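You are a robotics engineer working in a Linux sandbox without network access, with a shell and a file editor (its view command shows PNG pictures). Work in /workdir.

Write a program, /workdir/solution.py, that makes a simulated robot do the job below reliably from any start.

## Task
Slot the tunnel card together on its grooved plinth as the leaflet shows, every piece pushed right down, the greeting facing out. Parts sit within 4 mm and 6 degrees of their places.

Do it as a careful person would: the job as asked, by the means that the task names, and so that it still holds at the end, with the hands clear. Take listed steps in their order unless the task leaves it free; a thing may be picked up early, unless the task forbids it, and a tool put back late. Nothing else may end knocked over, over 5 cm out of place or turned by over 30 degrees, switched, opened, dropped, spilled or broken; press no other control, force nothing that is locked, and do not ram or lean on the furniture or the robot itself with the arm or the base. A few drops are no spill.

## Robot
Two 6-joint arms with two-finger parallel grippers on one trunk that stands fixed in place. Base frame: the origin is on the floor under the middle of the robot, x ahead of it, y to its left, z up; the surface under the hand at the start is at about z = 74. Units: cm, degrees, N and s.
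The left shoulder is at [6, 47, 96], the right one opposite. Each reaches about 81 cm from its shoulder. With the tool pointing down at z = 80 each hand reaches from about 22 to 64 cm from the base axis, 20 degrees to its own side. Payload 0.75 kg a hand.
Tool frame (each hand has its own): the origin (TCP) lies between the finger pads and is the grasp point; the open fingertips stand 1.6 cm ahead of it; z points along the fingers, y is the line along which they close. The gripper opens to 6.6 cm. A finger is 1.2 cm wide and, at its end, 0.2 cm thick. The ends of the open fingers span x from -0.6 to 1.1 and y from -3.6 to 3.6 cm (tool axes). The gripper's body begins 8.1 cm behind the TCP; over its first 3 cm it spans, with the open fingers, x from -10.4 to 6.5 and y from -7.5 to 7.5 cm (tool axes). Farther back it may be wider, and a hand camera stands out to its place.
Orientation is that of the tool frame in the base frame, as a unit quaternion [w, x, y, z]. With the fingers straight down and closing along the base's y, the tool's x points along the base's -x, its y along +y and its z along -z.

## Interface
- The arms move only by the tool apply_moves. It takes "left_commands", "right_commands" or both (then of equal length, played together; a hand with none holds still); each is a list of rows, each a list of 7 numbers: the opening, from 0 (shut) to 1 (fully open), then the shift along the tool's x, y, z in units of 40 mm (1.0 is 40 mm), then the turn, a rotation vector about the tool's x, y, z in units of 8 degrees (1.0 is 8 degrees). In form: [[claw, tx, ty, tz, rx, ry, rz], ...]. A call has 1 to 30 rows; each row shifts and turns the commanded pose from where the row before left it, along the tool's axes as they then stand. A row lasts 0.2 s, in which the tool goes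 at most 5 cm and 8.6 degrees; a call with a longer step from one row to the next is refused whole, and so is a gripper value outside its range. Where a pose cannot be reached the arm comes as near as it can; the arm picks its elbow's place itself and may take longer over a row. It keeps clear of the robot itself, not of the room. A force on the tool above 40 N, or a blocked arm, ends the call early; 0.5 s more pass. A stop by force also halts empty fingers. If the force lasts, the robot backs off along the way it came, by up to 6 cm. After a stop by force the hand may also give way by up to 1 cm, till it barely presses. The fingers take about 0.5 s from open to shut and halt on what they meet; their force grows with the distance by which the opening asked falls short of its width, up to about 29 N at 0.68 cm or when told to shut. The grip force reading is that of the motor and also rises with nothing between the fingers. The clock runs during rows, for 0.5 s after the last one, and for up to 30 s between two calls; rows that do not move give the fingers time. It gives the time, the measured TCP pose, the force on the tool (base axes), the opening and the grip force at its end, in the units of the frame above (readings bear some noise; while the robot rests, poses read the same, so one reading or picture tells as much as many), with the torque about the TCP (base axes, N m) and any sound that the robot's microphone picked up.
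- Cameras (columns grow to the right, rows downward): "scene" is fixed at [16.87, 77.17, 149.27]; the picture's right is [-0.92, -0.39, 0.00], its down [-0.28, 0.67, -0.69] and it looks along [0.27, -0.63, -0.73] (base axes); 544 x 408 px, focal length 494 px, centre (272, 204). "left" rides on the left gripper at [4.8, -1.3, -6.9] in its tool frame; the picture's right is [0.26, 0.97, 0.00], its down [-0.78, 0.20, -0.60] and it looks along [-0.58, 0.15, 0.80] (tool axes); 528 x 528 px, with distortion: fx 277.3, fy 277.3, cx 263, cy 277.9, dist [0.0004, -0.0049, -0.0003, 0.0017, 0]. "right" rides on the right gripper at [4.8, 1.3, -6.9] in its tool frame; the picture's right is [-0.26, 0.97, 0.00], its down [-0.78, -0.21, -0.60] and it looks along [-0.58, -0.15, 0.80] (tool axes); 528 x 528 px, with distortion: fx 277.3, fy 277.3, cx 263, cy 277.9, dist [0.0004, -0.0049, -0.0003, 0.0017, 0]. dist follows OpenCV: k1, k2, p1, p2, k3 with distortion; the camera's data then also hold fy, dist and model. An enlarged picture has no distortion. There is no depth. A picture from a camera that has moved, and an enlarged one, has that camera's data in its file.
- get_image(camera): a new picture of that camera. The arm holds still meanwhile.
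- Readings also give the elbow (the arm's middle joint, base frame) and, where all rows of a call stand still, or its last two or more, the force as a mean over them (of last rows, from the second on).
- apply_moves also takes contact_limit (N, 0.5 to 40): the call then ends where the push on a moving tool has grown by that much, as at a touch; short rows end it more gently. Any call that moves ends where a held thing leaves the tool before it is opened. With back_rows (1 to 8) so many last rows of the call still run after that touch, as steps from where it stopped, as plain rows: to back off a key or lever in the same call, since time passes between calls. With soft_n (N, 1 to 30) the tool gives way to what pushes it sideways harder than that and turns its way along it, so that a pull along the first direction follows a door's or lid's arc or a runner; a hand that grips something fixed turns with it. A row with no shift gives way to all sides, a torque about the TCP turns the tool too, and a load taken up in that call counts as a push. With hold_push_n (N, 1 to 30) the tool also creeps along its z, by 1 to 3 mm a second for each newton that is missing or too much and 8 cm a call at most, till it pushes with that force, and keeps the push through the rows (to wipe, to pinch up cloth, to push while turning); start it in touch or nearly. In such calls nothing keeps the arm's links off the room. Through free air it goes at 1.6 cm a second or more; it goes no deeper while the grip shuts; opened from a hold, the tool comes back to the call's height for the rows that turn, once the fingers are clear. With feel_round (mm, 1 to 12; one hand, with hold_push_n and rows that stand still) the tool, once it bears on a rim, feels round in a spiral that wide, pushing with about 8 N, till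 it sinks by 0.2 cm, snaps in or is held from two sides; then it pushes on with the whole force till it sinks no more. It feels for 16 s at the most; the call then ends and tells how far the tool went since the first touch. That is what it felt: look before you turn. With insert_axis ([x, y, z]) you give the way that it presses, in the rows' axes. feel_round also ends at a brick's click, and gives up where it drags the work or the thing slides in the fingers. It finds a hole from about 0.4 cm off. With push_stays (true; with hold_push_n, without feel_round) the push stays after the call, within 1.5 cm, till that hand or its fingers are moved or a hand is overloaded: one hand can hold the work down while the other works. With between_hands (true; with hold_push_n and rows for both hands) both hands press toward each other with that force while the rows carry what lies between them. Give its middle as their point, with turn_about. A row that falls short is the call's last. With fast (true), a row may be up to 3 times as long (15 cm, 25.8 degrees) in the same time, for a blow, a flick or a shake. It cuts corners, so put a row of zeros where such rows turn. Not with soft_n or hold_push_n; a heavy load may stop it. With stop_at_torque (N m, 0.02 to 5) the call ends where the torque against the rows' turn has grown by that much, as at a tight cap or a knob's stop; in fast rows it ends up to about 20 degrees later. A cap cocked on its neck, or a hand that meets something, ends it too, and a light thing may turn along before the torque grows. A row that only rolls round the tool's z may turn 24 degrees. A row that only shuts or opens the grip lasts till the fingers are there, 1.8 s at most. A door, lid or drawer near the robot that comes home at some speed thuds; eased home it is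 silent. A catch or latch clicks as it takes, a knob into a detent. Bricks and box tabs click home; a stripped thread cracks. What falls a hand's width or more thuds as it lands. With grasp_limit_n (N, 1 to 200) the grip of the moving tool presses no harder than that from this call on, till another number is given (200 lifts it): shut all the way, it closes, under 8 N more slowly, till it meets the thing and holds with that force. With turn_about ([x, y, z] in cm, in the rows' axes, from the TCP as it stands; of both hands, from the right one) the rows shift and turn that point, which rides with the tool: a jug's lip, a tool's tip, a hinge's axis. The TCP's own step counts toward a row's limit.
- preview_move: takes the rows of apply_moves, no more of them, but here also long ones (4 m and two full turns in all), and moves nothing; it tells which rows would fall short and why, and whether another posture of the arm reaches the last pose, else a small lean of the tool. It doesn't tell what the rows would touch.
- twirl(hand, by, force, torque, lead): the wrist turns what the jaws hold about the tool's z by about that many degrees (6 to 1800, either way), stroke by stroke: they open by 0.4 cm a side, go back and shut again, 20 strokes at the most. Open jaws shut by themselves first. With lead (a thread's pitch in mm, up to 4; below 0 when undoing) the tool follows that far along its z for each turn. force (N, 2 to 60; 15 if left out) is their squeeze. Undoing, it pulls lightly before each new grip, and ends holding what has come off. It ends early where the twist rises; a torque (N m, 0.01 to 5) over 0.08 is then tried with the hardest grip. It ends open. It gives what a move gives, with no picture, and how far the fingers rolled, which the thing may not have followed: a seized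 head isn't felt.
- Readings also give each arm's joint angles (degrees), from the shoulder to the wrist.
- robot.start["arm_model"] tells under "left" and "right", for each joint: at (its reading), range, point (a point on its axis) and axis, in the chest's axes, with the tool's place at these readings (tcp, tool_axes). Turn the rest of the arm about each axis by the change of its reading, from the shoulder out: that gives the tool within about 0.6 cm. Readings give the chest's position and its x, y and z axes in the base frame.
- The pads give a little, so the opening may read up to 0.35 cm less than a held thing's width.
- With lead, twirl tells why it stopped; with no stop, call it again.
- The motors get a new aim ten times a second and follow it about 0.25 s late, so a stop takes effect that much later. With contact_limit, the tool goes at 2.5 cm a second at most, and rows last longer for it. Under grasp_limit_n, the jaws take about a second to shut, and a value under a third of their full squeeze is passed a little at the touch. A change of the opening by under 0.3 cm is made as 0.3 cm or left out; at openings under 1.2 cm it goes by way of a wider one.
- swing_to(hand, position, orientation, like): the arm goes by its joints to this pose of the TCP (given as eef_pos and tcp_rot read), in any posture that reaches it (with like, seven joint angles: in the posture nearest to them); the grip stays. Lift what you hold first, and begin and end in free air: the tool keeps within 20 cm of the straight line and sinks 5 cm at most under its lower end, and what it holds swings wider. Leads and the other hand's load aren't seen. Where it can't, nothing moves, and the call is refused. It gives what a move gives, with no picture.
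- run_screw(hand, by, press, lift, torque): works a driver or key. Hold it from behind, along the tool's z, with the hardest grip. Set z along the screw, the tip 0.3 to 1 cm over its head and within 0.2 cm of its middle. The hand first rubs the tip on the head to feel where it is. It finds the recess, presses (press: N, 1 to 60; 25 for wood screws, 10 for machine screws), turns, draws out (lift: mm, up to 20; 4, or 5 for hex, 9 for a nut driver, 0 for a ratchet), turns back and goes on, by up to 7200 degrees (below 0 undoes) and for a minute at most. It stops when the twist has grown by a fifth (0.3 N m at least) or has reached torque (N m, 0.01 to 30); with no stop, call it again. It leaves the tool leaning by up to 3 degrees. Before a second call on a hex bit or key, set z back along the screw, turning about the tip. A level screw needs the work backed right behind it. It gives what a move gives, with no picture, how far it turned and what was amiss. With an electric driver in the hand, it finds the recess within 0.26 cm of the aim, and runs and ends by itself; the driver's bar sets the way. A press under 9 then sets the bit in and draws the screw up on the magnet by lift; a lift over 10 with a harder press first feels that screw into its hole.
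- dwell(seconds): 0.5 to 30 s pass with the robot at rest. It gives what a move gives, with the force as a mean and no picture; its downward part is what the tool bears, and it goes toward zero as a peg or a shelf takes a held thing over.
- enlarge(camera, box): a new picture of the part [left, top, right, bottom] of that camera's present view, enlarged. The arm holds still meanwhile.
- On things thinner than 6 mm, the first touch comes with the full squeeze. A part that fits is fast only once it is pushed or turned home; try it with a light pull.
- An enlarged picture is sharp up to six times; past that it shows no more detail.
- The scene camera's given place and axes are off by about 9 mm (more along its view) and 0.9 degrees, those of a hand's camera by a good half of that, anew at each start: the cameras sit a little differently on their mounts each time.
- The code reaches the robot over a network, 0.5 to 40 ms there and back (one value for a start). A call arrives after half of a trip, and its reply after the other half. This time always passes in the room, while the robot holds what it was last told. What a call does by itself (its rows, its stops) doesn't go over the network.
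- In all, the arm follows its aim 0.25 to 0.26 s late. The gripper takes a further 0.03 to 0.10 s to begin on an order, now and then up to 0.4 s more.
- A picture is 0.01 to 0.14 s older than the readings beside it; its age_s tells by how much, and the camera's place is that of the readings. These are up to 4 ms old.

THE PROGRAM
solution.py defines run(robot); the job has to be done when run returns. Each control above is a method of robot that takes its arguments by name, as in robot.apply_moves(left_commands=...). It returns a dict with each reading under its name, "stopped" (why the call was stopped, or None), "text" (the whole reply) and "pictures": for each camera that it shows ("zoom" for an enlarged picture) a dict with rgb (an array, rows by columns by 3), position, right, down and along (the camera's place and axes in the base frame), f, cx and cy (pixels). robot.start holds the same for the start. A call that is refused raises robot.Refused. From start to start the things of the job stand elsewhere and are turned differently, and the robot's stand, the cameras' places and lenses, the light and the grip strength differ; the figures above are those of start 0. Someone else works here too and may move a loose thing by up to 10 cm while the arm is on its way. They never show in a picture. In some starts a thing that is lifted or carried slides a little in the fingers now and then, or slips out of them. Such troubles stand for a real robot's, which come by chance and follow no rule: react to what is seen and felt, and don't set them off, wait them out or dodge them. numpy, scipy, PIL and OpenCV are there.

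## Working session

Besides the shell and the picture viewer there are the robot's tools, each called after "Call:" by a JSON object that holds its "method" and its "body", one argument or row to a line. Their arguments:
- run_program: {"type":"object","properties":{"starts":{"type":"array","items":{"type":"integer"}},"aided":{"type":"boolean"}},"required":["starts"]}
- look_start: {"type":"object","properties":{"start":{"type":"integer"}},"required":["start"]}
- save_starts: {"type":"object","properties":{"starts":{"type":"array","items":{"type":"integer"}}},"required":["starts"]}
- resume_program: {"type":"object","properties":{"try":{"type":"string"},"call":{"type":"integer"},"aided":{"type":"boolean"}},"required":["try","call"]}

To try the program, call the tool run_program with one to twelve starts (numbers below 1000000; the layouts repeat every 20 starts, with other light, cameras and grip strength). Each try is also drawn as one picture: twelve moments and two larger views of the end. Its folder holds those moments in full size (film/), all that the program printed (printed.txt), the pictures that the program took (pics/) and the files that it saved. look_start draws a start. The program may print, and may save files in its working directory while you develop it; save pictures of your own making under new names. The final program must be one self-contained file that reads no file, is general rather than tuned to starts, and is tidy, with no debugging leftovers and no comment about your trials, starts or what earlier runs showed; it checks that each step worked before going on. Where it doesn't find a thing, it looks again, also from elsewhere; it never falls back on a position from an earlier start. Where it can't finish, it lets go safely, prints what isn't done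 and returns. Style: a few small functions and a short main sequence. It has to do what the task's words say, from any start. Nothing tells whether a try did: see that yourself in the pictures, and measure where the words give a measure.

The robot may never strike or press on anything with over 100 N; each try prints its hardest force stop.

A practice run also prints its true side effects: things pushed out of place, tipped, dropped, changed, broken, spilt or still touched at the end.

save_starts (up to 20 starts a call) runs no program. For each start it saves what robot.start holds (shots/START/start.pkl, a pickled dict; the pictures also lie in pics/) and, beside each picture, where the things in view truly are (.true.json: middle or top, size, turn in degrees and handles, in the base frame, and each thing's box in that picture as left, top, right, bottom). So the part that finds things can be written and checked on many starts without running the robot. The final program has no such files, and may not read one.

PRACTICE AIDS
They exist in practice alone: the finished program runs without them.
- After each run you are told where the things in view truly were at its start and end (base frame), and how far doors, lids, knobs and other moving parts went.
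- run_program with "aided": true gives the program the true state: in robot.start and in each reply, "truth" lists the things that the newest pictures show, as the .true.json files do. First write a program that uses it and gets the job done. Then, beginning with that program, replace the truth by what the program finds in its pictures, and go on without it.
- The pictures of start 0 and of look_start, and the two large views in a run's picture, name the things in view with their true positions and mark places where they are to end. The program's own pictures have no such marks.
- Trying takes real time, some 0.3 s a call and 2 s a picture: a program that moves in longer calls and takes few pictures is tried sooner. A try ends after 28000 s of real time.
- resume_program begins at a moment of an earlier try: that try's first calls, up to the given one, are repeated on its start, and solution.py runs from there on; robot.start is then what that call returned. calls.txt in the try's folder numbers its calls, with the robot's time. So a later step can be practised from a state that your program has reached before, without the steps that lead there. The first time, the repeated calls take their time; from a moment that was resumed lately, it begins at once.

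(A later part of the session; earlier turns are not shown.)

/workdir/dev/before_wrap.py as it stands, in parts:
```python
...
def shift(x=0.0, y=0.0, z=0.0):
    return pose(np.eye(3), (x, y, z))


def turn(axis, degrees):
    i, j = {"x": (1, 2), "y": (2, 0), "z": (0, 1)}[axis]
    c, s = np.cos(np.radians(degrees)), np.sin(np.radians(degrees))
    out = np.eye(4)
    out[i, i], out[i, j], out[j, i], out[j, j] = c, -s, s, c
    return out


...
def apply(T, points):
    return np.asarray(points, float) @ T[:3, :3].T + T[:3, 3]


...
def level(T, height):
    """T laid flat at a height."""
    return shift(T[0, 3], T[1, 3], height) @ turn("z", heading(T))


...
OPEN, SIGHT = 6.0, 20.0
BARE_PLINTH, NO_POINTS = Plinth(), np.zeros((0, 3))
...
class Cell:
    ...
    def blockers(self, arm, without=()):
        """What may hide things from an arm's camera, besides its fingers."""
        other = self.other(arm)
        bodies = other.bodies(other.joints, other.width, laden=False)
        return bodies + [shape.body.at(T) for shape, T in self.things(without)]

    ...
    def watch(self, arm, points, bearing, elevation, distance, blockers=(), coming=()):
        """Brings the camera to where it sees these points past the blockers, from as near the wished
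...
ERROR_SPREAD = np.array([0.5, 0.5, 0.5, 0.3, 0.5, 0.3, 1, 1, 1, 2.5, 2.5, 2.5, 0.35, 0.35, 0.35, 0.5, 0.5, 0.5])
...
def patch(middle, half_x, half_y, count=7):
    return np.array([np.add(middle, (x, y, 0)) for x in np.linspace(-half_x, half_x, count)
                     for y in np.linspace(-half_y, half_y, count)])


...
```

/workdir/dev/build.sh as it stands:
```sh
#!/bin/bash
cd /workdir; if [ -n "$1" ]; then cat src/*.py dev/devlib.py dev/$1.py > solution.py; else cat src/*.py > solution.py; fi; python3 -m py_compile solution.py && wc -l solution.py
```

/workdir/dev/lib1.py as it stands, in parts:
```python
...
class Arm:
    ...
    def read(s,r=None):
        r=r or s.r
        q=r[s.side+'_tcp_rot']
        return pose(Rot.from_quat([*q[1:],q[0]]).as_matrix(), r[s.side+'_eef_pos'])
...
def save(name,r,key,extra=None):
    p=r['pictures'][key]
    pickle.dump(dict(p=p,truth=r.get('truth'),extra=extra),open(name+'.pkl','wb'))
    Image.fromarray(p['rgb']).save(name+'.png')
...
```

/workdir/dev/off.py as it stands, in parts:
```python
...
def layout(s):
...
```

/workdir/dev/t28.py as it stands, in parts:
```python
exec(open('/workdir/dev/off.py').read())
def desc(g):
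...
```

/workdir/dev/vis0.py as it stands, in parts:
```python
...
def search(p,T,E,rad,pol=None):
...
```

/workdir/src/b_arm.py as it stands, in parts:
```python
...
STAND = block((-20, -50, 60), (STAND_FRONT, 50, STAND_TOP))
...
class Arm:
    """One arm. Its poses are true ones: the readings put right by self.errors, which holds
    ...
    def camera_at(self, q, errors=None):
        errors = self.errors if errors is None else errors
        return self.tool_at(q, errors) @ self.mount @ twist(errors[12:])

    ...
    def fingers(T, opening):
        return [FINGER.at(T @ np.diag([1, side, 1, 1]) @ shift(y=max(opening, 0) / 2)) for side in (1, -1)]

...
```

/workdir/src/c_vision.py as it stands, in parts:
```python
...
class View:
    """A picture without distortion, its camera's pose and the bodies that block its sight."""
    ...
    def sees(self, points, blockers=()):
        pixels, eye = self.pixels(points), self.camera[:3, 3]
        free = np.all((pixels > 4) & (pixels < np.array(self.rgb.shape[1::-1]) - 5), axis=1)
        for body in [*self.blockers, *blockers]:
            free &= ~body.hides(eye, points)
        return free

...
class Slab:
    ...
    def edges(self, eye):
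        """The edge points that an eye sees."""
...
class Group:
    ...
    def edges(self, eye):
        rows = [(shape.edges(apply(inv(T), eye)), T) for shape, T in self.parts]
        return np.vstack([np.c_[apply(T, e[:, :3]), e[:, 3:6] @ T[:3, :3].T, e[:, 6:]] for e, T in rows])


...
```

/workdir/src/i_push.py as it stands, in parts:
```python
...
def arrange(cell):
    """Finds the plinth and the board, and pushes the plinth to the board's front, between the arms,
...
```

```bash
cd /workdir && cat > dev/t29.py <<'EOF'
exec(open('/workdir/dev/off.py').read())
seed=int(sys.argv[1]); rng=np.random.default_rng(seed)
survey=lambda cell:None
def play(s,aims,rest=0,opening=None):
    s.aim=s.joints=aims[-1]
    if opening is not None: s.opening=s.width=opening
Arm.play=play
def locate_plinth(cell,arm):
    cell.watch(arm, patch(cell.plinth[:3, 3], 10, 10), 15*arm.sign, 62, 30)
    cell.plinth=level(cell.plinth@shift(*rng.normal(0,.4,2))@turn('z',rng.normal(0,2)),77.5)
def check_plinth(cell,w):
    v=View(w.lens,w.camera_at(w.joints),w.joints,[STAND,*w.fingers(w.tool,OPEN)])
    e=BARE_PLINTH.edges(apply(inv(cell.plinth),v.camera[:3,3])); P=apply(cell.plinth,e[:,:3])
    LOG.append((v.sees(P,cell.blockers(w,['plinth'])).mean(),norm(v.camera[:3,3]-cell.plinth[:3,3])))
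for s in range(int(sys.argv[2]),20,2):
    cell=layout(s); LOG=[]; t=time.time()
    for a in cell.arms: a.errors=rng.normal(size=18)*ERROR_SPREAD
    if seed>=100: cell.plinth=cell.board@shift(rng.uniform(-6,6),rng.uniform(-8,8),2.4)@turn('z',rng.uniform(-180,180))
    p0=cell.plinth[:2,3].copy()
    try: arrange(cell); ok=''
    except Trouble as e: ok=str(e)
    L=np.array(LOG).reshape(-1,2)
    print(s,p0,'n',len(L)//2,'vis min/med',L[:,0].min(initial=1).round(2),np.median(L[:,0]).round(2) if len(L) else '','far',L[:,1].max(initial=0).round(),ok,round(time.time()-t),flush=True)
EOF
(OMP_NUM_THREADS=1 python3 dev/t29.py 101 0 > /tmp/a.txt 2>&1 &  OMP_NUM_THREADS=1 python3 dev/t29.py 102 1 > /tmp/b.txt 2>&1; wait); cat /tmp/a.txt /tmp/b.txt
```

```text
0 [47.33 12.99] n 6 vis min/med 0.69 1.0 far 38.0  15
2 [31.67 12.16] n 16 vis min/med 0.6 1.0 far 38.0  79
4 [48.22  8.21] n 3 vis min/med 0.98 0.99 far 34.0  6
6 [43.57  8.99] n 12 vis min/med 0.76 1.0 far 34.0  59
8 [36.13 14.12] n 9 vis min/med 0.91 1.0 far 38.0  26
10 [41.27 16.57] n 10 vis min/med 0.66 1.0 far 38.0  24
12 [41.85 13.91] n 6 vis min/med 0.95 1.0 far 38.0  14
14 [30.74 -0.86] n 9 vis min/med 0.99 1.0 far 34.0  23
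16 [38.3  -3.74] n 6 vis min/med 0.99 1.0 far 35.0  6
18 [51.58  7.99] n 5 vis min/med 1.0 1.0 far 34.0  6
1 [36.26  5.3 ] n 7 vis min/med 0.5 1.0 far 38.0  19
3 [37.14 20.41] n 7 vis min/med 0.82 1.0 far 38.0  19
5 [41.53  1.06] n 4 vis min/med 0.99 1.0 far 34.0  8
7 [41.02 22.31] n 7 vis min/med 0.59 1.0 far 37.0  23
9 [36.82 -1.47] n 8 vis min/med 0.95 1.0 far 34.0  27
11 [50.15  8.64] n 8 vis min/med 0.4 1.0 far 39.0  21
13 [53.53  2.19] n 9 vis min/med 0.87 1.0 far 34.0  20
15 [46.26 12.29] n 5 vis min/med 0.95 1.0 far 34.0  11
17 [45.09  0.11] n 5 vis min/med 1.0 1.0 far 34.0  15
19 [36.65 18.28] n 6 vis min/med 0.36 1.0 far 38.0  21
```

```bash
cd /workdir && dev/build.sh full
```

```text
1808 solution.py
```

Call:
{"method": "run_program", "body": {
  "starts": [143,136,63,67,62,139],
  "aided": true
}}

```text
start 143: the program ran to its end; ended at 1288 s after 659 calls; force stops 0; side effects: none; picture: runs/087_start143/film.png
truly, at the start (base frame, cm): grooved plinth middle [33.7, 16.6, 76.3], turned -5.0 degrees; yellow back panel middle [48.0, 50.3, 80.7], turned -90.0 degrees; purple frame middle [38.2, -13.3, 80.7], turned -90.0 degrees; green frame middle [28.7, 50.3, 80.7], turned -90.0 degrees; pink frame middle [47.7, -13.3, 80.7], turned -90.0 degrees; white frame middle [38.2, 50.3, 80.7], turned -90.0 degrees; slotted strip middle [43.0, 35.3, 76.8], turned -90.0 degrees; slotted strip middle [33.5, 35.3, 76.8], turned -90.0 degrees; orange card butterfly middle [29.0, -10.5, 78.1], turned -90.0 degrees; blue card butterfly middle [29.0, 1.5, 78.1], turned -90.0 degrees; greeting plaque middle [41.0, 1.7, 76.9], turned -90.0 degrees; grey project board middle [38.0, 18.5, 75.1], turned -90.0 degrees; tunnel card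 leaflet middle [64.0, 17.3, 87.3], turned -91.0 degrees
truly, at the end (base frame, cm): grooved plinth middle [35.7, 14.1, 76.3], turned -91.0 degrees; yellow back panel middle [41.5, 13.9, 81.9], turned -91.0 degrees; purple frame middle [39.5, 14.0, 81.9], turned -91.0 degrees; green frame middle [37.5, 14.0, 81.9], turned -91.0 degrees; pink frame middle [35.5, 14.1, 81.9], turned -91.0 degrees; white frame middle [33.6, 14.1, 81.9], turned -91.0 degrees; slotted strip middle [37.7, 19.2, 87.3], turned -2.0 degrees; slotted strip middle [37.4, 8.8, 87.3], turned -1.0 degrees; orange card butterfly middle [31.7, 19.6, 79.3], turned -91.0 degrees; blue card butterfly middle [31.4, 9.0, 79.3], turned -91.0 degrees; greeting plaque middle [29.5, 14.3, 78.1], turned -91.0 degrees; grey project board middle [37.9, 18.5, 75.1], turned -90.0 degrees

yel 0.10 pur 0.03 gre 0.07 pin 0.00 whi 0.11 lef 0.11 rig 0.13 ora 0.17 blu 0.13 gre 0.09

start 136: the program ran to its end; ended at 1333 s after 679 calls; force stops 0; side effects: none; picture: runs/087_start136/film.png
truly, at the start (base frame, cm): grooved plinth middle [41.1, -0.1, 76.3], turned -80.0 degrees; yellow back panel middle [53.0, 30.3, 80.7], turned -90.0 degrees; purple frame middle [43.2, -33.3, 80.7], turned -90.0 degrees; green frame middle [33.7, 30.3, 80.7], turned -90.0 degrees; pink frame middle [52.7, -33.3, 80.7], turned -90.0 degrees; white frame middle [43.2, 30.3, 80.7], turned -90.0 degrees; slotted strip middle [48.0, 15.3, 76.8], turned -90.0 degrees; slotted strip middle [38.5, 15.3, 76.8], turned -90.0 degrees; orange card butterfly middle [34.0, -30.5, 78.1], turned -90.0 degrees; blue card butterfly middle [34.0, -18.5, 78.1], turned -90.0 degrees; greeting plaque middle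 [46.0, -18.3, 76.9], turned -90.0 degrees; grey project board middle [43.0, -1.5, 75.1], turned -90.0 degrees
truly, at the end (base frame, cm): grooved plinth middle [37.8, -0.6, 76.3], turned -93.0 degrees; yellow back panel middle [43.6, -0.8, 81.9], turned -93.0 degrees; purple frame middle [41.6, -0.7, 81.9], turned -93.0 degrees; green frame middle [39.6, -0.6, 81.9], turned -93.0 degrees; pink frame middle [37.6, -0.5, 81.9], turned -93.0 degrees; white frame middle [35.6, -0.4, 81.9], turned -93.0 degrees; slotted strip middle [39.3, -5.8, 87.3], turned -3.0 degrees; slotted strip middle [39.9, 4.5, 87.3], turned -3.0 degrees; orange card butterfly middle [33.9, 4.9, 79.3], turned -93.0 degrees; blue card butterfly middle [33.3, -5.6, 79.3], turned -92.0 degrees; greeting plaque middle [31.6, -0.2, 78.1], turned -93.0 degrees
the views of the plinth disagree.
the fingers missed the green frame.
yel 0.10 pur 0.10 gre 0.09 pin 0.09 whi 0.08 lef 0.07 rig 0.04 ora 0.02 blu 0.08 gre 0.08

start 63: the program ran to its end; ended at 1239 s after 605 calls; force stops 0; side effects: none; picture: runs/087_start63/film.png
truly, at the start (base frame, cm): grooved plinth middle [33.7, 16.6, 76.3], turned -5.0 degrees; yellow back panel middle [48.0, 50.3, 80.7], turned -90.0 degrees; purple frame middle [38.2, -13.3, 80.7], turned -90.0 degrees; green frame middle [28.7, 50.3, 80.7], turned -90.0 degrees; pink frame middle [47.7, -13.3, 80.7], turned -90.0 degrees; white frame middle [38.2, 50.3, 80.7], turned -90.0 degrees; slotted strip middle [43.0, 35.3, 76.8], turned -90.0 degrees; slotted strip middle [33.5, 35.3, 76.8], turned -90.0 degrees; orange card butterfly middle [29.0, -10.5, 78.1], turned -90.0 degrees; blue card butterfly middle [29.0, 1.5,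 78.1], turned -90.0 degrees; greeting plaque middle [41.0, 1.7, 76.9], turned -90.0 degrees; grey project board middle [38.0, 18.5, 75.1], turned -90.0 degrees; tunnel card leaflet middle [64.0, 17.3, 87.3], turned -91.0 degrees
truly, at the end (base frame, cm): grooved plinth middle [35.6, 14.5, 76.3], turned -91.0 degrees; yellow back panel middle [41.4, 14.3, 81.9], turned -91.0 degrees; purple frame middle [39.4, 14.4, 81.9], turned -91.0 degrees; green frame middle [37.4, 14.5, 81.9], turned -91.0 degrees; pink frame middle [35.4, 14.5, 81.9], turned -91.0 degrees; white frame middle [33.4, 14.6, 81.9], turned -91.0 degrees; slotted strip middle [37.6, 19.6, 87.3], turned -1.0 degrees; slotted strip middle [37.3, 9.3, 87.3], turned -2.0 degrees; orange card butterfly middle [31.6, 20.0, 79.3], turned -91.0 degrees; blue card butterfly middle [31.3, 9.3, 79.3], turned -91.0 degrees; greeting plaque middle [29.4, 14.8, 78.1], turned -92.0 degrees; grey project board middle [37.7, 18.6, 75.1], turned -90.0 degrees

yel 0.10 pur 0.03 gre 0.03 pin 0.00 whi 0.06 lef 0.11 rig 0.03 ora 0.17 blu 0.03 gre 0.19

start 67: the program ran to its end; ended at 1271 s after 608 calls; force stops 0; side effects: none; picture: runs/087_start67/film.png
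truly, at the start (base frame, cm): grooved plinth middle [40.5, 17.9, 76.3], turned 170.0 degrees; yellow back panel middle [51.4, 51.0, 80.7], turned -91.0 degrees; purple frame middle [40.9, -12.5, 80.7], turned -91.0 degrees; green frame middle [32.1, 51.2, 80.7], turned -91.0 degrees; pink frame middle [50.4, -12.6, 80.7], turned -91.0 degrees; white frame middle [41.6, 51.1, 80.7], turned -91.0 degrees; slotted strip middle [46.3, 36.1, 76.8], turned -91.0 degrees; slotted strip middle [36.8, 36.2, 76.8], turned -91.0 degrees; orange card butterfly middle [31.8, -9.6, 78.1], turned -91.0 degrees; blue card butterfly middle [31.9, 2.4, 78.1], turned -91.0 degrees; greeting plaque middle [43.9, 2.5, 76.9], turned -91.0 degrees; grey project board middle [41.1, 19.3, 75.1], turned -91.0 degrees; tunnel card leaflet middle [72.5, 14.6, 87.3], turned -97.0 degrees
truly, at the end (base frame, cm): grooved plinth middle [34.0, 17.1, 76.3], turned -93.0 degrees; yellow back panel middle [39.8, 16.7, 81.9], turned -93.0 degrees; purple frame middle [37.8, 16.9, 81.9], turned -93.0 degrees; green frame middle [35.8, 17.0, 81.9], turned -93.0 degrees; pink frame middle [33.8, 17.1, 81.9], turned -93.0 degrees; white frame middle [31.8, 17.3, 81.9], turned -93.0 degrees; slotted strip middle [35.5, 11.8, 87.3], turned -4.0 degrees; slotted strip middle [36.1, 22.2, 87.3], turned 176.0 degrees; orange card butterfly middle [30.1, 22.6, 79.3], turned -93.0 degrees; blue card butterfly middle [29.5, 12.1, 79.3], turned -94.0 degrees; greeting plaque middle [27.8, 17.4, 78.1], turned -93.0 degrees; grey project board middle [40.9, 19.2, 75.1], turned -91.0 degrees

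yel 0.10 pur 0.01 gre 0.01 pin 0.01 whi 0.08 lef 0.07 rig 0.08 ora 0.02 blu 0.08 gre 0.03

start 62: the program ran to its end; ended at 1223 s after 633 calls; force stops 0; side effects: none; picture: runs/087_start62/film.png
truly, at the start (base frame, cm): grooved plinth middle [41.8, 6.6, 76.3], turned -83.0 degrees; yellow back panel middle [46.5, 40.1, 80.7], turned -90.0 degrees; purple frame middle [37.3, -23.6, 80.7], turned -90.0 degrees; green frame middle [27.2, 39.9, 80.7], turned -90.0 degrees; pink frame middle [46.8, -23.5, 80.7], turned -90.0 degrees; white frame middle [36.7, 40.0, 80.7], turned -90.0 degrees; slotted strip middle [41.6, 25.0, 76.8], turned -90.0 degrees; slotted strip middle [32.1, 24.9, 76.8], turned -90.0 degrees; orange card butterfly middle [28.0, -20.9, 78.1], turned -90.0 degrees; blue card butterfly middle [27.9, -8.9, 78.1], turned -90.0 degrees; greeting plaque middle [39.9, -8.6, 76.9], turned -90.0 degrees; grey project board middle [36.8, 8.2, 75.1], turned -90.0 degrees; tunnel card leaflet middle [64.9, -1.5, 87.3], turned -84.0 degrees
truly, at the end (base frame, cm): grooved plinth middle [33.7, 5.0, 76.3], turned -90.0 degrees; yellow back panel middle [39.5, 5.0, 81.9], turned -90.0 degrees; purple frame middle [37.5, 5.0, 81.9], turned -90.0 degrees; green frame middle [35.5, 5.0, 81.9], turned -90.0 degrees; pink frame middle [33.5, 5.0, 81.9], turned -90.0 degrees; white frame middle [31.5, 5.0, 81.9], turned -90.0 degrees; slotted strip middle [35.4, -0.2, 87.3], turned 180.0 degrees; slotted strip middle [35.5, 10.2, 87.3], turned 0.0 degrees; orange card butterfly middle [29.5, 10.3, 79.3], turned -90.0 degrees; blue card butterfly middle [29.4, -0.3, 79.3], turned -90.0 degrees; greeting plaque middle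 [27.5, 4.9, 78.1], turned -90.0 degrees

yel 0.00 pur 0.00 gre 0.00 pin 0.00 whi 0.00 lef 0.06 rig 0.12 ora 0.00 blu 0.10 gre 0.10

start 139: the program ran to its end; ended at 1299 s after 639 calls; force stops 0; side effects: none; picture: runs/087_start139/film.png
truly, at the start (base frame, cm): grooved plinth middle [38.7, 13.5, 76.3], turned 30.0 degrees; yellow back panel middle [52.3, 45.4, 80.7], turned -91.0 degrees; purple frame middle [41.8, -18.0, 80.7], turned -91.0 degrees; green frame middle [33.0, 45.7, 80.7], turned -91.0 degrees; pink frame middle [51.2, -18.1, 80.7], turned -91.0 degrees; white frame middle [42.5, 45.6, 80.7], turned -91.0 degrees; slotted strip middle [47.1, 30.5, 76.8], turned -91.0 degrees; slotted strip middle [37.6, 30.6, 76.8], turned -91.0 degrees; orange card butterfly middle [32.6, -15.1, 78.1], turned -91.0 degrees; blue card butterfly middle [32.7, -3.1, 78.1], turned -91.0 degrees; greeting plaque middle [44.7, -3.1, 76.9], turned -91.0 degrees; grey project board middle [41.9, 13.8, 75.1], turned -91.0 degrees; tunnel card leaflet middle [71.3, 13.1, 87.3], turned -81.0 degrees
truly, at the end (base frame, cm): grooved plinth middle [34.9, 10.9, 76.3], turned -91.0 degrees; yellow back panel middle [40.7, 10.9, 81.9], turned -91.0 degrees; purple frame middle [38.7, 10.9, 81.9], turned -91.0 degrees; green frame middle [36.7, 10.9, 81.9], turned -91.0 degrees; pink frame middle [34.7, 10.9, 81.9], turned -91.0 degrees; white frame middle [32.7, 10.9, 81.9], turned -91.0 degrees; slotted strip middle [36.7, 5.7, 87.3], turned 180.0 degrees; slotted strip middle [36.8, 16.1, 87.3], turned 0.0 degrees; orange card butterfly middle [30.8, 16.2, 79.3], turned -91.0 degrees; blue card butterfly middle [30.7, 5.7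, 79.3], turned -91.0 degrees; greeting plaque middle [28.7, 11.0, 78.1], turned -91.0 degrees; grey project board middle [41.8, 13.8, 75.1], turned -91.0 degrees

yel 0.10 pur 0.07 gre 0.03 pin 0.00 whi 0.04 lef 0.09 rig 0.09 ora 0.07 blu 0.10 gre 0.01
```

```bash
cd /workdir/runs && for s in 143 136 63 67 62 139; do echo "--- $s"; grep -E "^(CHK|board|push|RAISED|Setback)" 087_start$s/log.txt | cut -c1-200; python3 - <<EOF
import re
last=None
for l in open('087_start$s/truth.txt'):
    n=l.split()[0]; m=re.search(r'groove \[([^\]]*)\] (\S+)',l)
    if m:
        c=[float(x) for x in m.group(1).split(',')]
        if last is None or abs(c[0]-last[0])+abs(c[1]-last[1])>1: print(n,c[:2],m.group(2),end='; ')
        last=c
print()
EOF
done
```

```text
--- 143
board [ 37.6   17.95 -90.32] 0.63
CHK 0.99 0.91 [-0.01 -0.05  0.04] CHK 0.99 0.91 [-0.02 -0.04  0.04] push [ 6.46 -4.36 62.06] 81
CHK 0.98 0.88 [ 0.01  0.08 -0.03] CHK 0.98 0.91 [ 0.01  0.08 -0.01] push [ 1.99 -2.4  38.75] 94
CHK 0.98 0.88 [ 0.    0.07 -0.07] CHK 0.98 0.88 [-0.    0.07 -0.05] push [ 5.24 -5.82 15.83] 108
CHK 0.96 0.85 [0.03 0.07 0.06] CHK 0.96 0.85 [0.03 0.07 0.07] push [ 4.11 -1.5  -1.86] 120
board [ 37.58  17.96 -90.36] 0.73
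4 [33.7, 16.6] -5.0; 81 [33.7, 12.0] -28.0; 94 [35.6, 16.5] -51.0; 108 [32.2, 13.2] -74.0; 120 [36.5, 14.4] -92.0; 
--- 136
RAISED calibrate < w < persist < run < <lambda> < logged < run 62
Setback: the views of the plinth disagree.
board [ 42.79  -1.6  -90.  ] 0.9
CHK 0.98 0.91 [-0.01  0.03  0.01] CHK 0.98 0.9 [-0.01  0.02  0.  ] push [-1.08 -4.64 -1.23] 145
board [ 42.78  -1.58 -90.  ] 0.86
RAISED close_on < w < pick < put_in < seat < seat < persist 282
Setback: the fingers missed the green frame.
board [ 42.73  -1.65 -90.15] 0.83
4 [41.1, -0.1] -80.0; 145 [38.4, -0.4] -91.0; 
--- 63
board [ 37.61  18.09 -90.31] 0.76
CHK 0.99 0.91 [-0.03 -0.01 -0.04] CHK 0.99 0.91 [-0.03 -0.01 -0.03] push [ 6.46 -4.26 61.94] 80
CHK 0.98 0.89 [-0.01  0.02 -0.04] CHK 0.99 0.94 [-0.    0.02 -0.05] push [ 1.91 -2.25 39.04] 93
CHK 0.98 0.87 [-0.02 -0.02 -0.03] CHK 0.98 0.87 [-0.01 -0.03 -0.03] push [ 5.27 -5.66 15.89] 105
CHK 0.97 0.85 [ 0.02  0.01 -0.03] CHK 0.97 0.86 [ 0.03  0.   -0.03] push [ 4.08 -1.55 -2.  ] 118
board [ 37.6   18.06 -90.36] 0.77
4 [33.7, 16.6] -5.0; 80 [33.8, 12.0] -28.0; 93 [35.7, 16.6] -51.0; 105 [32.3, 13.2] -74.0; 118 [36.5, 14.4] -92.0; 
--- 67
board [ 41.01  19.11 -90.91] 0.83
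CHK 0.98 0.89 [-0.    0.   -0.03] CHK 0.98 0.89 [ 0.    0.   -0.03] push [  0.24  -5.26 -75.79] 82
CHK 0.98 0.91 [ 0.04 -0.01  0.04] CHK 0.98 0.9 [ 0.03 -0.01  0.02] push [  5.25  -4.3  -51.71] 94
CHK 0.98 0.88 [-0.01  0.01 -0.02] CHK 0.98 0.86 [-0.    0.02 -0.03] push [  1.69  -6.76 -27.19] 108
CHK 0.97 0.86 [ 0.05 -0.03 -0.04] CHK 0.97 0.87 [ 0.05 -0.03 -0.02] push [  3.29  -4.43 -13.48] 121
CHK 0.98 0.89 [-0.   -0.   -0.05] CHK 0.98 0.89 [-0.   -0.   -0.05] push [ 2.43 -6.65 -1.44] 134
board [ 41.    19.11 -90.94] 0.82
4 [40.5, 17.9] 170.0; 82 [35.8, 19.1] -166.0; 94 [36.7, 14.1] -142.0; 108 [34.3, 17.7] -118.0; 121 [36.6, 16.0] -104.0; 134 [34.4, 17.0] -92.0; 
--- 62
board [ 36.15   8.34 -89.11] 0.73
CHK 0.97 0.83 [-0.01  0.07  0.05] CHK 0.97 0.86 [-0.01  0.06  0.04] push [2.79 3.05 9.9 ] 82
CHK 0.97 0.86 [0.01 0.05 0.09] CHK 0.96 0.81 [0.02 0.04 0.1 ] push [ 3.32 -2.42 -0.65] 93
board [ 36.15   8.29 -89.13] 0.8
4 [41.8, 6.6] -83.0; 82 [39.8, 5.4] -80.0; 93 [34.4, 4.9] -90.0; 
--- 139
board [ 41.12  13.54 -90.81] 0.87
CHK 0.98 0.89 [ 0.03 -0.05  0.02] CHK 0.98 0.89 [ 0.02 -0.05  0.02] push [ 2.73 -6.89 99.76] 85
CHK 0.98 0.89 [-0.01 -0.01  0.03] CHK 0.98 0.9 [-0.   -0.02  0.03] push [ 1.61 -2.22 75.86] 96
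CHK 0.98 0.91 [0.01 0.01 0.01] CHK 0.98 0.86 [ 0.   -0.02 -0.01] push [ 0.69 -7.26 53.7 ] 113
CHK 0.98 0.87 [0.01 0.01 0.02] CHK 0.98 0.88 [0.01 0.01 0.02] push [ 3.12 -3.48 29.2 ] 125
CHK 0.9 0.81 [-0.01  0.01 -0.04] CHK 0.94 0.88 [-0.02  0.02 -0.03] push [-1.42 -6.46  5.75] 136
CHK 0.97 0.83 [-0.   -0.   -0.01] CHK 0.96 0.82 [-0.    0.   -0.01] push [ 3.27 -6.18  1.39] 147
board [ 41.13  13.54 -90.81] 0.82
4 [38.7, 13.5] 30.0; 85 [35.0, 11.1] 9.0; 96 [39.7, 12.1] -15.0; 113 [34.6, 13.1] -37.0; 125 [38.4, 10.7] -61.0; 136 [35.4, 15.3] -85.0; 147 [35.7, 10.6] -89.0; 
```

```bash
cd /workdir && cat > solution.py <<'EOF'
def run(robot):
    print({k: robot.start[k] for k in ("time", "left_eef_pos", "right_eef_pos", "left_wrist_force", "right_wrist_force") if k in robot.start})
    r = robot.get_image(camera="scene")
    for t in r.get("truth") or []:
        if "plinth" in t["name"] or "board" in t["name"]:
            print(t["name"], t.get("centre"), t.get("yaw"))
EOF
```

```text
(no output)
```

Call:
{"method": "resume_program", "body": {
  "try": "086_start143",
  "call": 70,
  "aided": true
}}

```text
start 143: the program ran to its end; ended at 185 s after 1 calls; force stops 0; side effects: none; picture: runs/088_start143/film.png
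truly, at the start (base frame, cm): grooved plinth middle [33.7, 16.6, 76.3], turned -5.0 degrees; yellow back panel middle [48.0, 50.3, 80.7], turned -90.0 degrees; purple frame middle [38.2, -13.3, 80.7], turned -90.0 degrees; green frame middle [28.7, 50.3, 80.7], turned -90.0 degrees; pink frame middle [47.7, -13.3, 80.7], turned -90.0 degrees; white frame middle [38.2, 50.3, 80.7], turned -90.0 degrees; slotted strip middle [43.0, 35.3, 76.8], turned -90.0 degrees; slotted strip middle [33.5, 35.3, 76.8], turned -90.0 degrees; orange card butterfly middle [29.0, -10.5, 78.1], turned -90.0 degrees; blue card butterfly middle [29.0, 1.5, 78.1], turned -90.0 degrees; greeting plaque middle [41.0, 1.7, 76.9], turned -90.0 degrees; grey project board middle [38.0, 18.5, 75.1], turned -90.0 degrees; tunnel card leaflet middle [64.0, 17.3, 87.3], turned -91.0 degrees
truly, at the end (base frame, cm): grooved plinth middle [33.7, 16.6, 76.3], turned -5.0 degrees; yellow back panel middle [48.0, 50.3, 80.7], turned -90.0 degrees; purple frame middle [38.2, -13.3, 80.7], turned -90.0 degrees; green frame middle [28.7, 50.3, 80.7], turned -90.0 degrees; pink frame middle [47.7, -13.3, 80.7], turned -90.0 degrees; white frame middle [38.2, 50.3, 80.7], turned -90.0 degrees; slotted strip middle [43.0, 35.3, 76.8], turned -90.0 degrees; slotted strip middle [33.5, 35.3, 76.8], turned -90.0 degrees; orange card butterfly middle [29.0, -10.5, 78.1], turned -90.0 degrees; blue card butterfly middle [29.0, 1.5, 78.1], turned -90.0 degrees; greeting plaque middle [41.0, 1.7, 76.9], turned -90.0 degrees; grey project board middle [38.0, 18.5, 75.1], turned -90.0 degrees; tunnel card leaflet middle [64.0, 17.3, 87.3], turned -91.0 degrees
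{'time': 184.8, 'left_eef_pos': [40.67, 25.58, 85.3], 'right_eef_pos': [32.4, -34.75, 112.2], 'left_wrist_force': [2.3, -0.6, 4.6], 'right_wrist_force': [-1.0, 0.5, -1.5]}
grooved plinth [33.7, 16.6, 76.3] -5.0
grey project board [38.0, 18.5, 75.1] -90.0
```

Call:
{"method": "resume_program", "body": {
  "try": "086_start143",
  "call": 74,
  "aided": true
}}

```text
start 143: the program ran to its end; ended at 191 s after 1 calls; force stops 0; side effects: none; picture: runs/089_start143/film.png
truly, at the start (base frame, cm): grooved plinth middle [33.7, 16.6, 76.3], turned -5.0 degrees; yellow back panel middle [48.0, 50.3, 80.7], turned -90.0 degrees; purple frame middle [38.2, -13.3, 80.7], turned -90.0 degrees; green frame middle [28.7, 50.3, 80.7], turned -90.0 degrees; pink frame middle [47.7, -13.3, 80.7], turned -90.0 degrees; white frame middle [38.2, 50.3, 80.7], turned -90.0 degrees; slotted strip middle [43.0, 35.3, 76.8], turned -90.0 degrees; slotted strip middle [33.5, 35.3, 76.8], turned -90.0 degrees; orange card butterfly middle [29.0, -10.5, 78.1], turned -90.0 degrees; blue card butterfly middle [29.0, 1.5, 78.1], turned -90.0 degrees; greeting plaque middle [41.0, 1.7, 76.9], turned -90.0 degrees; grey project board middle [38.0, 18.5, 75.1], turned -90.0 degrees; tunnel card leaflet middle [64.0, 17.3, 87.3], turned -91.0 degrees
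truly, at the end (base frame, cm): grooved plinth middle [42.4, 14.4, 76.3], turned -6.0 degrees; yellow back panel middle [48.0, 50.3, 80.7], turned -90.0 degrees; purple frame middle [38.2, -13.3, 80.7], turned -90.0 degrees; green frame middle [28.7, 50.3, 80.7], turned -90.0 degrees; pink frame middle [47.7, -13.3, 80.7], turned -90.0 degrees; white frame middle [38.2, 50.3, 80.7], turned -90.0 degrees; slotted strip middle [43.0, 35.3, 76.8], turned -90.0 degrees; slotted strip middle [33.5, 35.3, 76.8], turned -90.0 degrees; orange card butterfly middle [29.0, -10.5, 78.1], turned -90.0 degrees; blue card butterfly middle [29.0, 1.5, 78.1], turned -90.0 degrees; greeting plaque middle [41.0, 1.7, 76.9], turned -90.0 degrees; grey project board middle [38.0, 18.5, 75.1], turned -90.0 degrees; tunnel card leaflet middle [64.0, 17.3, 87.3], turned -91.0 degrees
{'time': 191.1, 'left_eef_pos': [40.92, 25.45, 77.58], 'right_eef_pos': [32.41, -34.75, 112.22], 'left_wrist_force': [-8.1, 4.5, 2.7], 'right_wrist_force': [-0.8, 0.7, -1.1]}
grooved plinth [42.4, 14.4, 76.3] -6.0
grey project board [38.0, 18.5, 75.1] -90.0
```

Call:
{"method": "resume_program", "body": {
  "try": "086_start143",
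  "call": 75,
  "aided": true
}}

```text
start 143: the program ran to its end; ended at 196 s after 1 calls; force stops 0; side effects: none; picture: runs/090_start143/film.png
truly, at the start (base frame, cm): grooved plinth middle [33.7, 16.6, 76.3], turned -5.0 degrees; yellow back panel middle [48.0, 50.3, 80.7], turned -90.0 degrees; purple frame middle [38.2, -13.3, 80.7], turned -90.0 degrees; green frame middle [28.7, 50.3, 80.7], turned -90.0 degrees; pink frame middle [47.7, -13.3, 80.7], turned -90.0 degrees; white frame middle [38.2, 50.3, 80.7], turned -90.0 degrees; slotted strip middle [43.0, 35.3, 76.8], turned -90.0 degrees; slotted strip middle [33.5, 35.3, 76.8], turned -90.0 degrees; orange card butterfly middle [29.0, -10.5, 78.1], turned -90.0 degrees; blue card butterfly middle [29.0, 1.5, 78.1], turned -90.0 degrees; greeting plaque middle [41.0, 1.7, 76.9], turned -90.0 degrees; grey project board middle [38.0, 18.5, 75.1], turned -90.0 degrees; tunnel card leaflet middle [64.0, 17.3, 87.3], turned -91.0 degrees
truly, at the end (base frame, cm): grooved plinth middle [43.0, 9.0, 76.3], turned -17.0 degrees; yellow back panel middle [48.1, 46.1, 80.7], turned -91.0 degrees; purple frame middle [36.7, -17.3, 80.7], turned -91.0 degrees; green frame middle [28.4, 46.5, 80.7], turned -91.0 degrees; pink frame middle [46.2, -17.5, 80.7], turned -91.0 degrees; white frame middle [37.9, 46.3, 80.7], turned -91.0 degrees; slotted strip middle [42.4, 31.2, 76.8], turned -91.0 degrees; slotted strip middle [33.0, 31.4, 76.8], turned -91.0 degrees; orange card butterfly middle [27.5, -14.3, 78.1], turned -91.0 degrees; blue card butterfly middle [27.7, -2.3, 78.1], turned -91.0 degrees; greeting plaque middle [39.9, -2.3, 76.9], turned -91.0 degrees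; grey project board middle [37.2, 14.4, 75.1], turned -91.0 degrees; tunnel card leaflet middle [64.0, 17.3, 87.3], turned -91.0 degrees
{'time': 196.3, 'left_eef_pos': [43.92, 16.72, 82.35], 'right_eef_pos': [32.41, -34.74, 112.23], 'left_wrist_force': [-0.1, 0.8, -5.7], 'right_wrist_force': [-0.7, 0.7, -1.1]}
grooved plinth [43.0, 9.0, 76.3] -17.0
grey project board [37.2, 14.4, 75.1] -91.0
```

```bash
cd /workdir && dev/build.sh full && head -12 runs/087_start136/log.txt | cut -c1-220; grep -n -A14 "== green" runs/087_start136/log.txt | cut -c1-220 | head -50; grep -n "^closed" runs/087_start136/log.txt
```

```text
1808 solution.py

RAISED calibrate < w < persist < run < <lambda> < logged < run 62
Setback: the views of the plinth disagree.
cal
124
[-0.09  0.02  0.09  0.05  0.33  0.04 -0.16 -0.27  0.03  0.43  2.21 -2.29  0.12 -0.82 -0.1  -0.27  0.17  0.22]
[ 0.09 -0.02  0.46  0.28  0.42 -0.04 -0.72 -0.45  0.55  2.69  1.85  0.92 -0.01  0.24 -0.19 -0.13 -0.34 -0.2 ]
board [ 42.79  -1.6  -90.  ] 0.9
CHK 0.98 0.91 [-0.01  0.03  0.01] CHK 0.98 0.9 [-0.01  0.02  0.  ] push [-1.08 -4.64 -1.23] 145
board [ 42.78  -1.58 -90.  ] 0.86
CHECKPOINT yello 152

39:== green frame waiting l-4.8/-45h 0.48 -1 0 265
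40-L 0.98 [ 0.02 -0.01 -0.02  0.17  0.01 -0.19]
41-L 0.77 [-0.01  0.02  0.    3.73 -0.02 -0.01]
42-settle [-0.09  0.03  0.38] 2 [-0.06 -0.07  0.11]
43-settle [ 0.05  0.02 -0.51] 5 [-0.1  -0.01  0.  ]
44-
45-RAISED close_on < w < pick < put_in < seat < seat < persist 282
46-Setback: the fingers missed the green frame.
47-board [ 42.73  -1.65 -90.15] 0.83
48-CHECKPOINT green2 295
49-
50:== green frame waiting l-4.8/-45h 0.48 -1 0 295
51-L 1.0 [-0.01 -0.02 -0.01  0.15  0.01 -0.05]
52-L 0.61 [ 0.06  0.05  0.07 -3.98 -0.03  0.03]
53-settle [-0.18  0.05  0.41] 2 [ 0.   -0.01  0.1 ]
54-settle [-0.04 -0.03 -0.21] 2 [-0.01 -0.02  0.04]
55-closed [-0.04 -0.07  0.04] 0.11 305
56-P 0.98 0.89 [0.03 0.03 0.04] P 0.98 0.9 [-0.02  0.01 -0.03] 0.75 0.76 0.75 d [-0.    0.02  0.01 -0.24  0.26 -0.05] at [-0.24  8.01 -0.27  7.47 -0.36 11.86] 312
57-P 0.98 0.87 [-0.   -0.   -0.02] 0.63 0.64 0.64 d [-0.01 -0.02 -0.    0.07 -0.03 -0.01] at [-0.48  3.58 -0.09  7.16 -0.57 11.54] 316
58- 12,3,-28 13,-0,-15 9,-3,-4 15,-1,-3 12,-4,11 12,-5,17 10,-6,25 11,-7,31 9,-7,33 11,-6,34 8,-11,48 4,-18,66|1,-29,29|-4,-40,23|-2,-66,11|-10,-64,16|-7,-70,-2P 0.92 0.8 [-0.09  0.03 -0.02] 0.64 0.66 0.64 d [-0.   -0.01
59-|2,-123,-16CATCH True
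60-P 0.97 0.85 [ 0.03  0.07 -0.24] 0.58 0.56 d [ 0.01  0.09 -0.   -1.21  0.1  -0.13] INSPECT [ 0.01  0.1   0.01  0.01  0.07 -0.01] seated 343
61-CHECKPOINT pink 343
62-
63-== pink frame waiting r+4.8/+45c 0.48 1 0 343
64-L 0.93 [ 0.08 -0.1  -0.04  0.09 -0.08 -0.06]
18:closed [-0.04  0.02 -0.02] 0.11 163
31:closed [-0.05 -0.01  0.05] 0.13 219
55:closed [-0.04 -0.07  0.04] 0.11 305
68:closed [ 0.05 -0.03 -0.07] 0.11 354
81:closed [-0.03  0.01 -0.05] 0.13 400
94:closed [-0.07 -0.04  0.  ] 0.13 451
106:closed [ 0.02 -0.03 -0.  ] 0.13 491
118:closed [-0.03 -0.04 -0.04] 0.11 534
124:closed [ 0.05 -0.03  0.03] 0.11 549
137:closed [ 0.    0.1  -0.03] 0.11 598
150:closed [ 0.05 -0.   -0.  ] 0.1 637
```

Call:
{"method": "run_program", "body": {
  "starts": [143]
}}

```text
start 143: the program ran to its end; ended at 1169 s after 591 calls; force stops 0; side effects: none; picture: runs/091_start143/film.png
truly, at the start (base frame, cm): grooved plinth middle [33.7, 16.6, 76.3], turned -5.0 degrees; yellow back panel middle [48.0, 50.3, 80.7], turned -90.0 degrees; purple frame middle [38.2, -13.3, 80.7], turned -90.0 degrees; green frame middle [28.7, 50.3, 80.7], turned -90.0 degrees; pink frame middle [47.7, -13.3, 80.7], turned -90.0 degrees; white frame middle [38.2, 50.3, 80.7], turned -90.0 degrees; slotted strip middle [43.0, 35.3, 76.8], turned -90.0 degrees; slotted strip middle [33.5, 35.3, 76.8], turned -90.0 degrees; orange card butterfly middle [29.0, -10.5, 78.1], turned -90.0 degrees; blue card butterfly middle [29.0, 1.5, 78.1], turned -90.0 degrees; greeting plaque middle [41.0, 1.7, 76.9], turned -90.0 degrees; grey project board middle [38.0, 18.5, 75.1], turned -90.0 degrees; tunnel card leaflet middle [64.0, 17.3, 87.3], turned -91.0 degrees
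truly, at the end (base frame, cm): grooved plinth middle [33.1, 15.9, 76.3], turned -88.0 degrees; yellow back panel middle [38.9, 16.0, 81.9], turned -88.0 degrees; purple frame middle [36.9, 16.0, 81.9], turned -88.0 degrees; green frame middle [34.9, 15.9, 81.9], turned -88.0 degrees; pink frame middle [32.9, 15.8, 81.9], turned -88.0 degrees; white frame middle [30.9, 15.8, 81.9], turned -88.0 degrees; slotted strip middle [34.8, 21.1, 87.3], turned 2.0 degrees; slotted strip middle [35.1, 10.7, 87.3], turned -178.0 degrees; orange card butterfly middle [28.6, 21.1, 79.3], turned -88.0 degrees; blue card butterfly middle [29.1, 10.5, 79.3], turned -88.0 degrees; greeting plaque middle [27.0, 15.6, 78.1], turned -88.0 degrees; grey project board middle [37.9, 18.5, 75.1], turned -90.0 degrees
```

```bash
cd /workdir && grep -E "^(CHK|board|push|RAISED|Setback)" runs/091_start143/log.txt | cut -c1-200; echo; sed -n 36,52p runs/087_start136/log.txt | cut -c1-120; grep -E "^(265|26[6-9]|27[0-9]|28[0-9]|29[0-9]) " runs/087_start136/truth.txt | sed -E 's/^([0-9]+).*(green[^;]*).*/\1 \2/'; ls runs/087_start136/v2[6-9]*.pkl; grep -h "^L " runs/08[3457]*/log.txt runs/091*/log.txt | awk 'NR%2==0' | wc -l
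```

```text
board [ 37.58  17.93 -90.35] 0.64
CHK 0.98 0.91 [ 0.03 -0.03 -0.  ] CHK 0.99 0.91 [ 0.03 -0.04 -0.01] push [ 6.64 -4.26 60.82] 80
CHK 0.97 0.87 [ 0.03  0.06 -0.05] CHK 0.98 0.92 [ 0.03  0.06 -0.05] push [ 2.18 -2.23 37.85] 93
CHK 0.97 0.84 [ 0.06  0.08 -0.1 ] CHK 0.96 0.79 [ 0.05  0.08 -0.08] push [ 0.25 -0.25 24.42] 106
CHK 0.98 0.89 [-0.    0.01 -0.1 ] CHK 0.98 0.87 [ 0.    0.02 -0.09] push [ 2.41 -4.42  1.2 ] 121
board [ 37.57  17.91 -90.42] 0.7

P 0.98 0.86 [-0.    0.01  0.09] 0.67 0.67 d [-0.   -0.01  0.   -0.04  0.07  0.03] INSPECT [-0.   -0.01  0.01 -0.   -0.  
CHECKPOINT green 265

== green frame waiting l-4.8/-45h 0.48 -1 0 265
L 0.98 [ 0.02 -0.01 -0.02  0.17  0.01 -0.19]
L 0.77 [-0.01  0.02  0.    3.73 -0.02 -0.01]
settle [-0.09  0.03  0.38] 2 [-0.06 -0.07  0.11]
settle [ 0.05  0.02 -0.51] 5 [-0.1  -0.01  0.  ]

RAISED close_on < w < pick < put_in < seat < seat < persist 282
Setback: the fingers missed the green frame.
board [ 42.73  -1.65 -90.15] 0.83
CHECKPOINT green2 295

== green frame waiting l-4.8/-45h 0.48 -1 0 295
L 1.0 [-0.01 -0.02 -0.01  0.15  0.01 -0.05]
L 0.61 [ 0.06  0.05  0.07 -3.98 -0.03  0.03]
265 green  [33.6, 30.3, 80.7] -90.0 4
269 green  [33.6, 30.3, 80.7] -90.0 4
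287 green  [34.4, 30.2, 80.7] -90.0 4
289 green  [34.4, 30.2, 80.7] -90.0 4
293 green  [34.4, 30.2, 80.7] -90.0 4
297 green  [34.4, 30.2, 80.7] -90.0 4
runs/087_start136/v26.pkl
runs/087_start136/v260.pkl
runs/087_start136/v261.pkl
runs/087_start136/v265.pkl
runs/087_start136/v269.pkl
runs/087_start136/v28.pkl
runs/087_start136/v287.pkl
runs/087_start136/v289.pkl
runs/087_start136/v293.pkl
runs/087_start136/v297.pkl
261
```

```bash
cd /workdir && sed -n 266,284p runs/087_start136/calls.txt | tr '\n' ';'; cat > solution.py <<'EOF'
def run(robot):
    print({k: robot.start[k] for k in ("time", "left_eef_pos", "left_width") if k in robot.start})
    for camera in ("scene", "left"):
        for t in robot.get_image(camera=camera).get("truth") or []:
            if "green" in t["name"]:
                print(t["name"], t.get("centre"), t.get("tilt"))
EOF
```

```text
266 574.0 s apply_moves;267 576.1 s apply_moves;268 581.3 s apply_moves;269 581.3 s enlarge;270 588.4 s apply_moves;271 591.5 s apply_moves;272 593.0 s apply_moves;273 594.5 s apply_moves;274 596.0 s apply_moves;275 597.5 s apply_moves;276 599.1 s apply_moves;277 600.6 s apply_moves;278 602.1 s apply_moves;279 603.7 s apply_moves;280 604.7 s apply_moves;281 605.9 s apply_moves;282 607.3 s apply_moves;283 609.0 s apply_moves;284 615.6 s apply_moves;
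```

Call:
{"method": "resume_program", "body": {
  "try": "087_start136",
  "call": 270,
  "aided": true
}}

```text
start 136: the program ran to its end; ended at 588 s after 2 calls; force stops 0; side effects: none; picture: runs/092_start136/film.png
truly, at the start (base frame, cm): grooved plinth middle [41.1, -0.1, 76.3], turned -80.0 degrees; yellow back panel middle [53.0, 30.3, 80.7], turned -90.0 degrees; purple frame middle [43.2, -33.3, 80.7], turned -90.0 degrees; green frame middle [33.7, 30.3, 80.7], turned -90.0 degrees; pink frame middle [52.7, -33.3, 80.7], turned -90.0 degrees; white frame middle [43.2, 30.3, 80.7], turned -90.0 degrees; slotted strip middle [48.0, 15.3, 76.8], turned -90.0 degrees; slotted strip middle [38.5, 15.3, 76.8], turned -90.0 degrees; orange card butterfly middle [34.0, -30.5, 78.1], turned -90.0 degrees; blue card butterfly middle [34.0, -18.5, 78.1], turned -90.0 degrees; greeting plaque middle [46.0, -18.3, 76.9], turned -90.0 degrees; grey project board middle [43.0, -1.5, 75.1], turned -90.0 degrees
truly, at the end (base frame, cm): grooved plinth middle [37.8, -0.6, 76.3], turned -92.0 degrees; yellow back panel middle [43.6, -0.7, 81.9], turned -92.0 degrees; purple frame middle [41.6, -0.7, 81.9], turned -91.0 degrees; green frame middle [33.6, 30.3, 80.7], turned -90.0 degrees; pink frame middle [52.4, -33.4, 80.7], turned -90.0 degrees; white frame middle [43.1, 30.3, 80.7], turned -90.0 degrees; slotted strip middle [47.9, 15.2, 76.8], turned -90.0 degrees; slotted strip middle [38.4, 15.3, 76.8], turned -90.0 degrees; orange card butterfly middle [33.7, -30.5, 78.1], turned -90.0 degrees; blue card butterfly middle [33.7, -18.5, 78.1], turned -90.0 degrees; greeting plaque middle [45.8, -18.3, 76.9], turned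 -90.0 degrees; grey project board middle [42.9, -1.5, 75.1], turned -90.0 degrees
{'time': 588.4, 'left_eef_pos': [23.32, 34.93, 87.87], 'left_width': 1.6}
green frame [33.6, 30.3, 80.7] 4
green frame [33.6, 30.3, 80.7] 4
```

Call:
{"method": "resume_program", "body": {
  "try": "087_start136",
  "call": 273,
  "aided": true
}}

```text
start 136: the program ran to its end; ended at 595 s after 2 calls; force stops 0; side effects: none; picture: runs/093_start136/film.png
truly, at the start (base frame, cm): grooved plinth middle [41.1, -0.1, 76.3], turned -80.0 degrees; yellow back panel middle [53.0, 30.3, 80.7], turned -90.0 degrees; purple frame middle [43.2, -33.3, 80.7], turned -90.0 degrees; green frame middle [33.7, 30.3, 80.7], turned -90.0 degrees; pink frame middle [52.7, -33.3, 80.7], turned -90.0 degrees; white frame middle [43.2, 30.3, 80.7], turned -90.0 degrees; slotted strip middle [48.0, 15.3, 76.8], turned -90.0 degrees; slotted strip middle [38.5, 15.3, 76.8], turned -90.0 degrees; orange card butterfly middle [34.0, -30.5, 78.1], turned -90.0 degrees; blue card butterfly middle [34.0, -18.5, 78.1], turned -90.0 degrees; greeting plaque middle [46.0, -18.3, 76.9], turned -90.0 degrees; grey project board middle [43.0, -1.5, 75.1], turned -90.0 degrees
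truly, at the end (base frame, cm): grooved plinth middle [37.8, -0.6, 76.3], turned -92.0 degrees; yellow back panel middle [43.6, -0.7, 81.9], turned -92.0 degrees; purple frame middle [41.6, -0.7, 81.9], turned -91.0 degrees; green frame middle [34.3, 30.3, 80.7], turned -90.0 degrees; pink frame middle [52.4, -33.4, 80.7], turned -90.0 degrees; white frame middle [43.1, 30.3, 80.7], turned -90.0 degrees; slotted strip middle [47.9, 15.2, 76.8], turned -90.0 degrees; slotted strip middle [38.4, 15.3, 76.8], turned -90.0 degrees; orange card butterfly middle [33.7, -30.5, 78.1], turned -90.0 degrees; blue card butterfly middle [33.7, -18.5, 78.1], turned -90.0 degrees; greeting plaque middle [45.8, -18.3, 76.9], turned -90.0 degrees; towel middle [61.5, 60.8, 74.8], its own corners [[73.4, 75.8, 74.3], [55.2, 77.2, 74.1], [53.8, 45.7, 74.1], [66.8, 45.1, 74.1]], 44% lying open; grey project board middle [42.9, -1.5, 75.1], turned -90.0 degrees
{'time': 594.5, 'left_eef_pos': [32.84, 38.58, 87.31], 'left_width': 1.6}
green frame [34.3, 30.3, 80.7] 4
green frame [34.3, 30.3, 80.7] 4
```

```bash
cd /workdir && ls runs/092_start136/pics runs/093_start136/pics; python3 - <<'EOF'
from PIL import Image
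import glob
fs=[sorted(glob.glob(f'/workdir/runs/{r}_start136/pics/*left.png'))[-1] for r in ('092','093')]
print(fs)
ims=[Image.open(f).convert('RGB').resize((700,700)) for f in fs]
o=Image.new('RGB',(1400,700))
for i,m in enumerate(ims): o.paste(m,(i*700,0))
o.save('/workdir/dev/v136.png')
EOF
```

```text
runs/092_start136/pics:
314_scene.json
314_scene.png
315_left.json
315_left.png

runs/093_start136/pics:
317_scene.json
317_scene.png
318_left.json
318_left.png
['/workdir/runs/092_start136/pics/315_left.png', '/workdir/runs/093_start136/pics/318_left.png']
```

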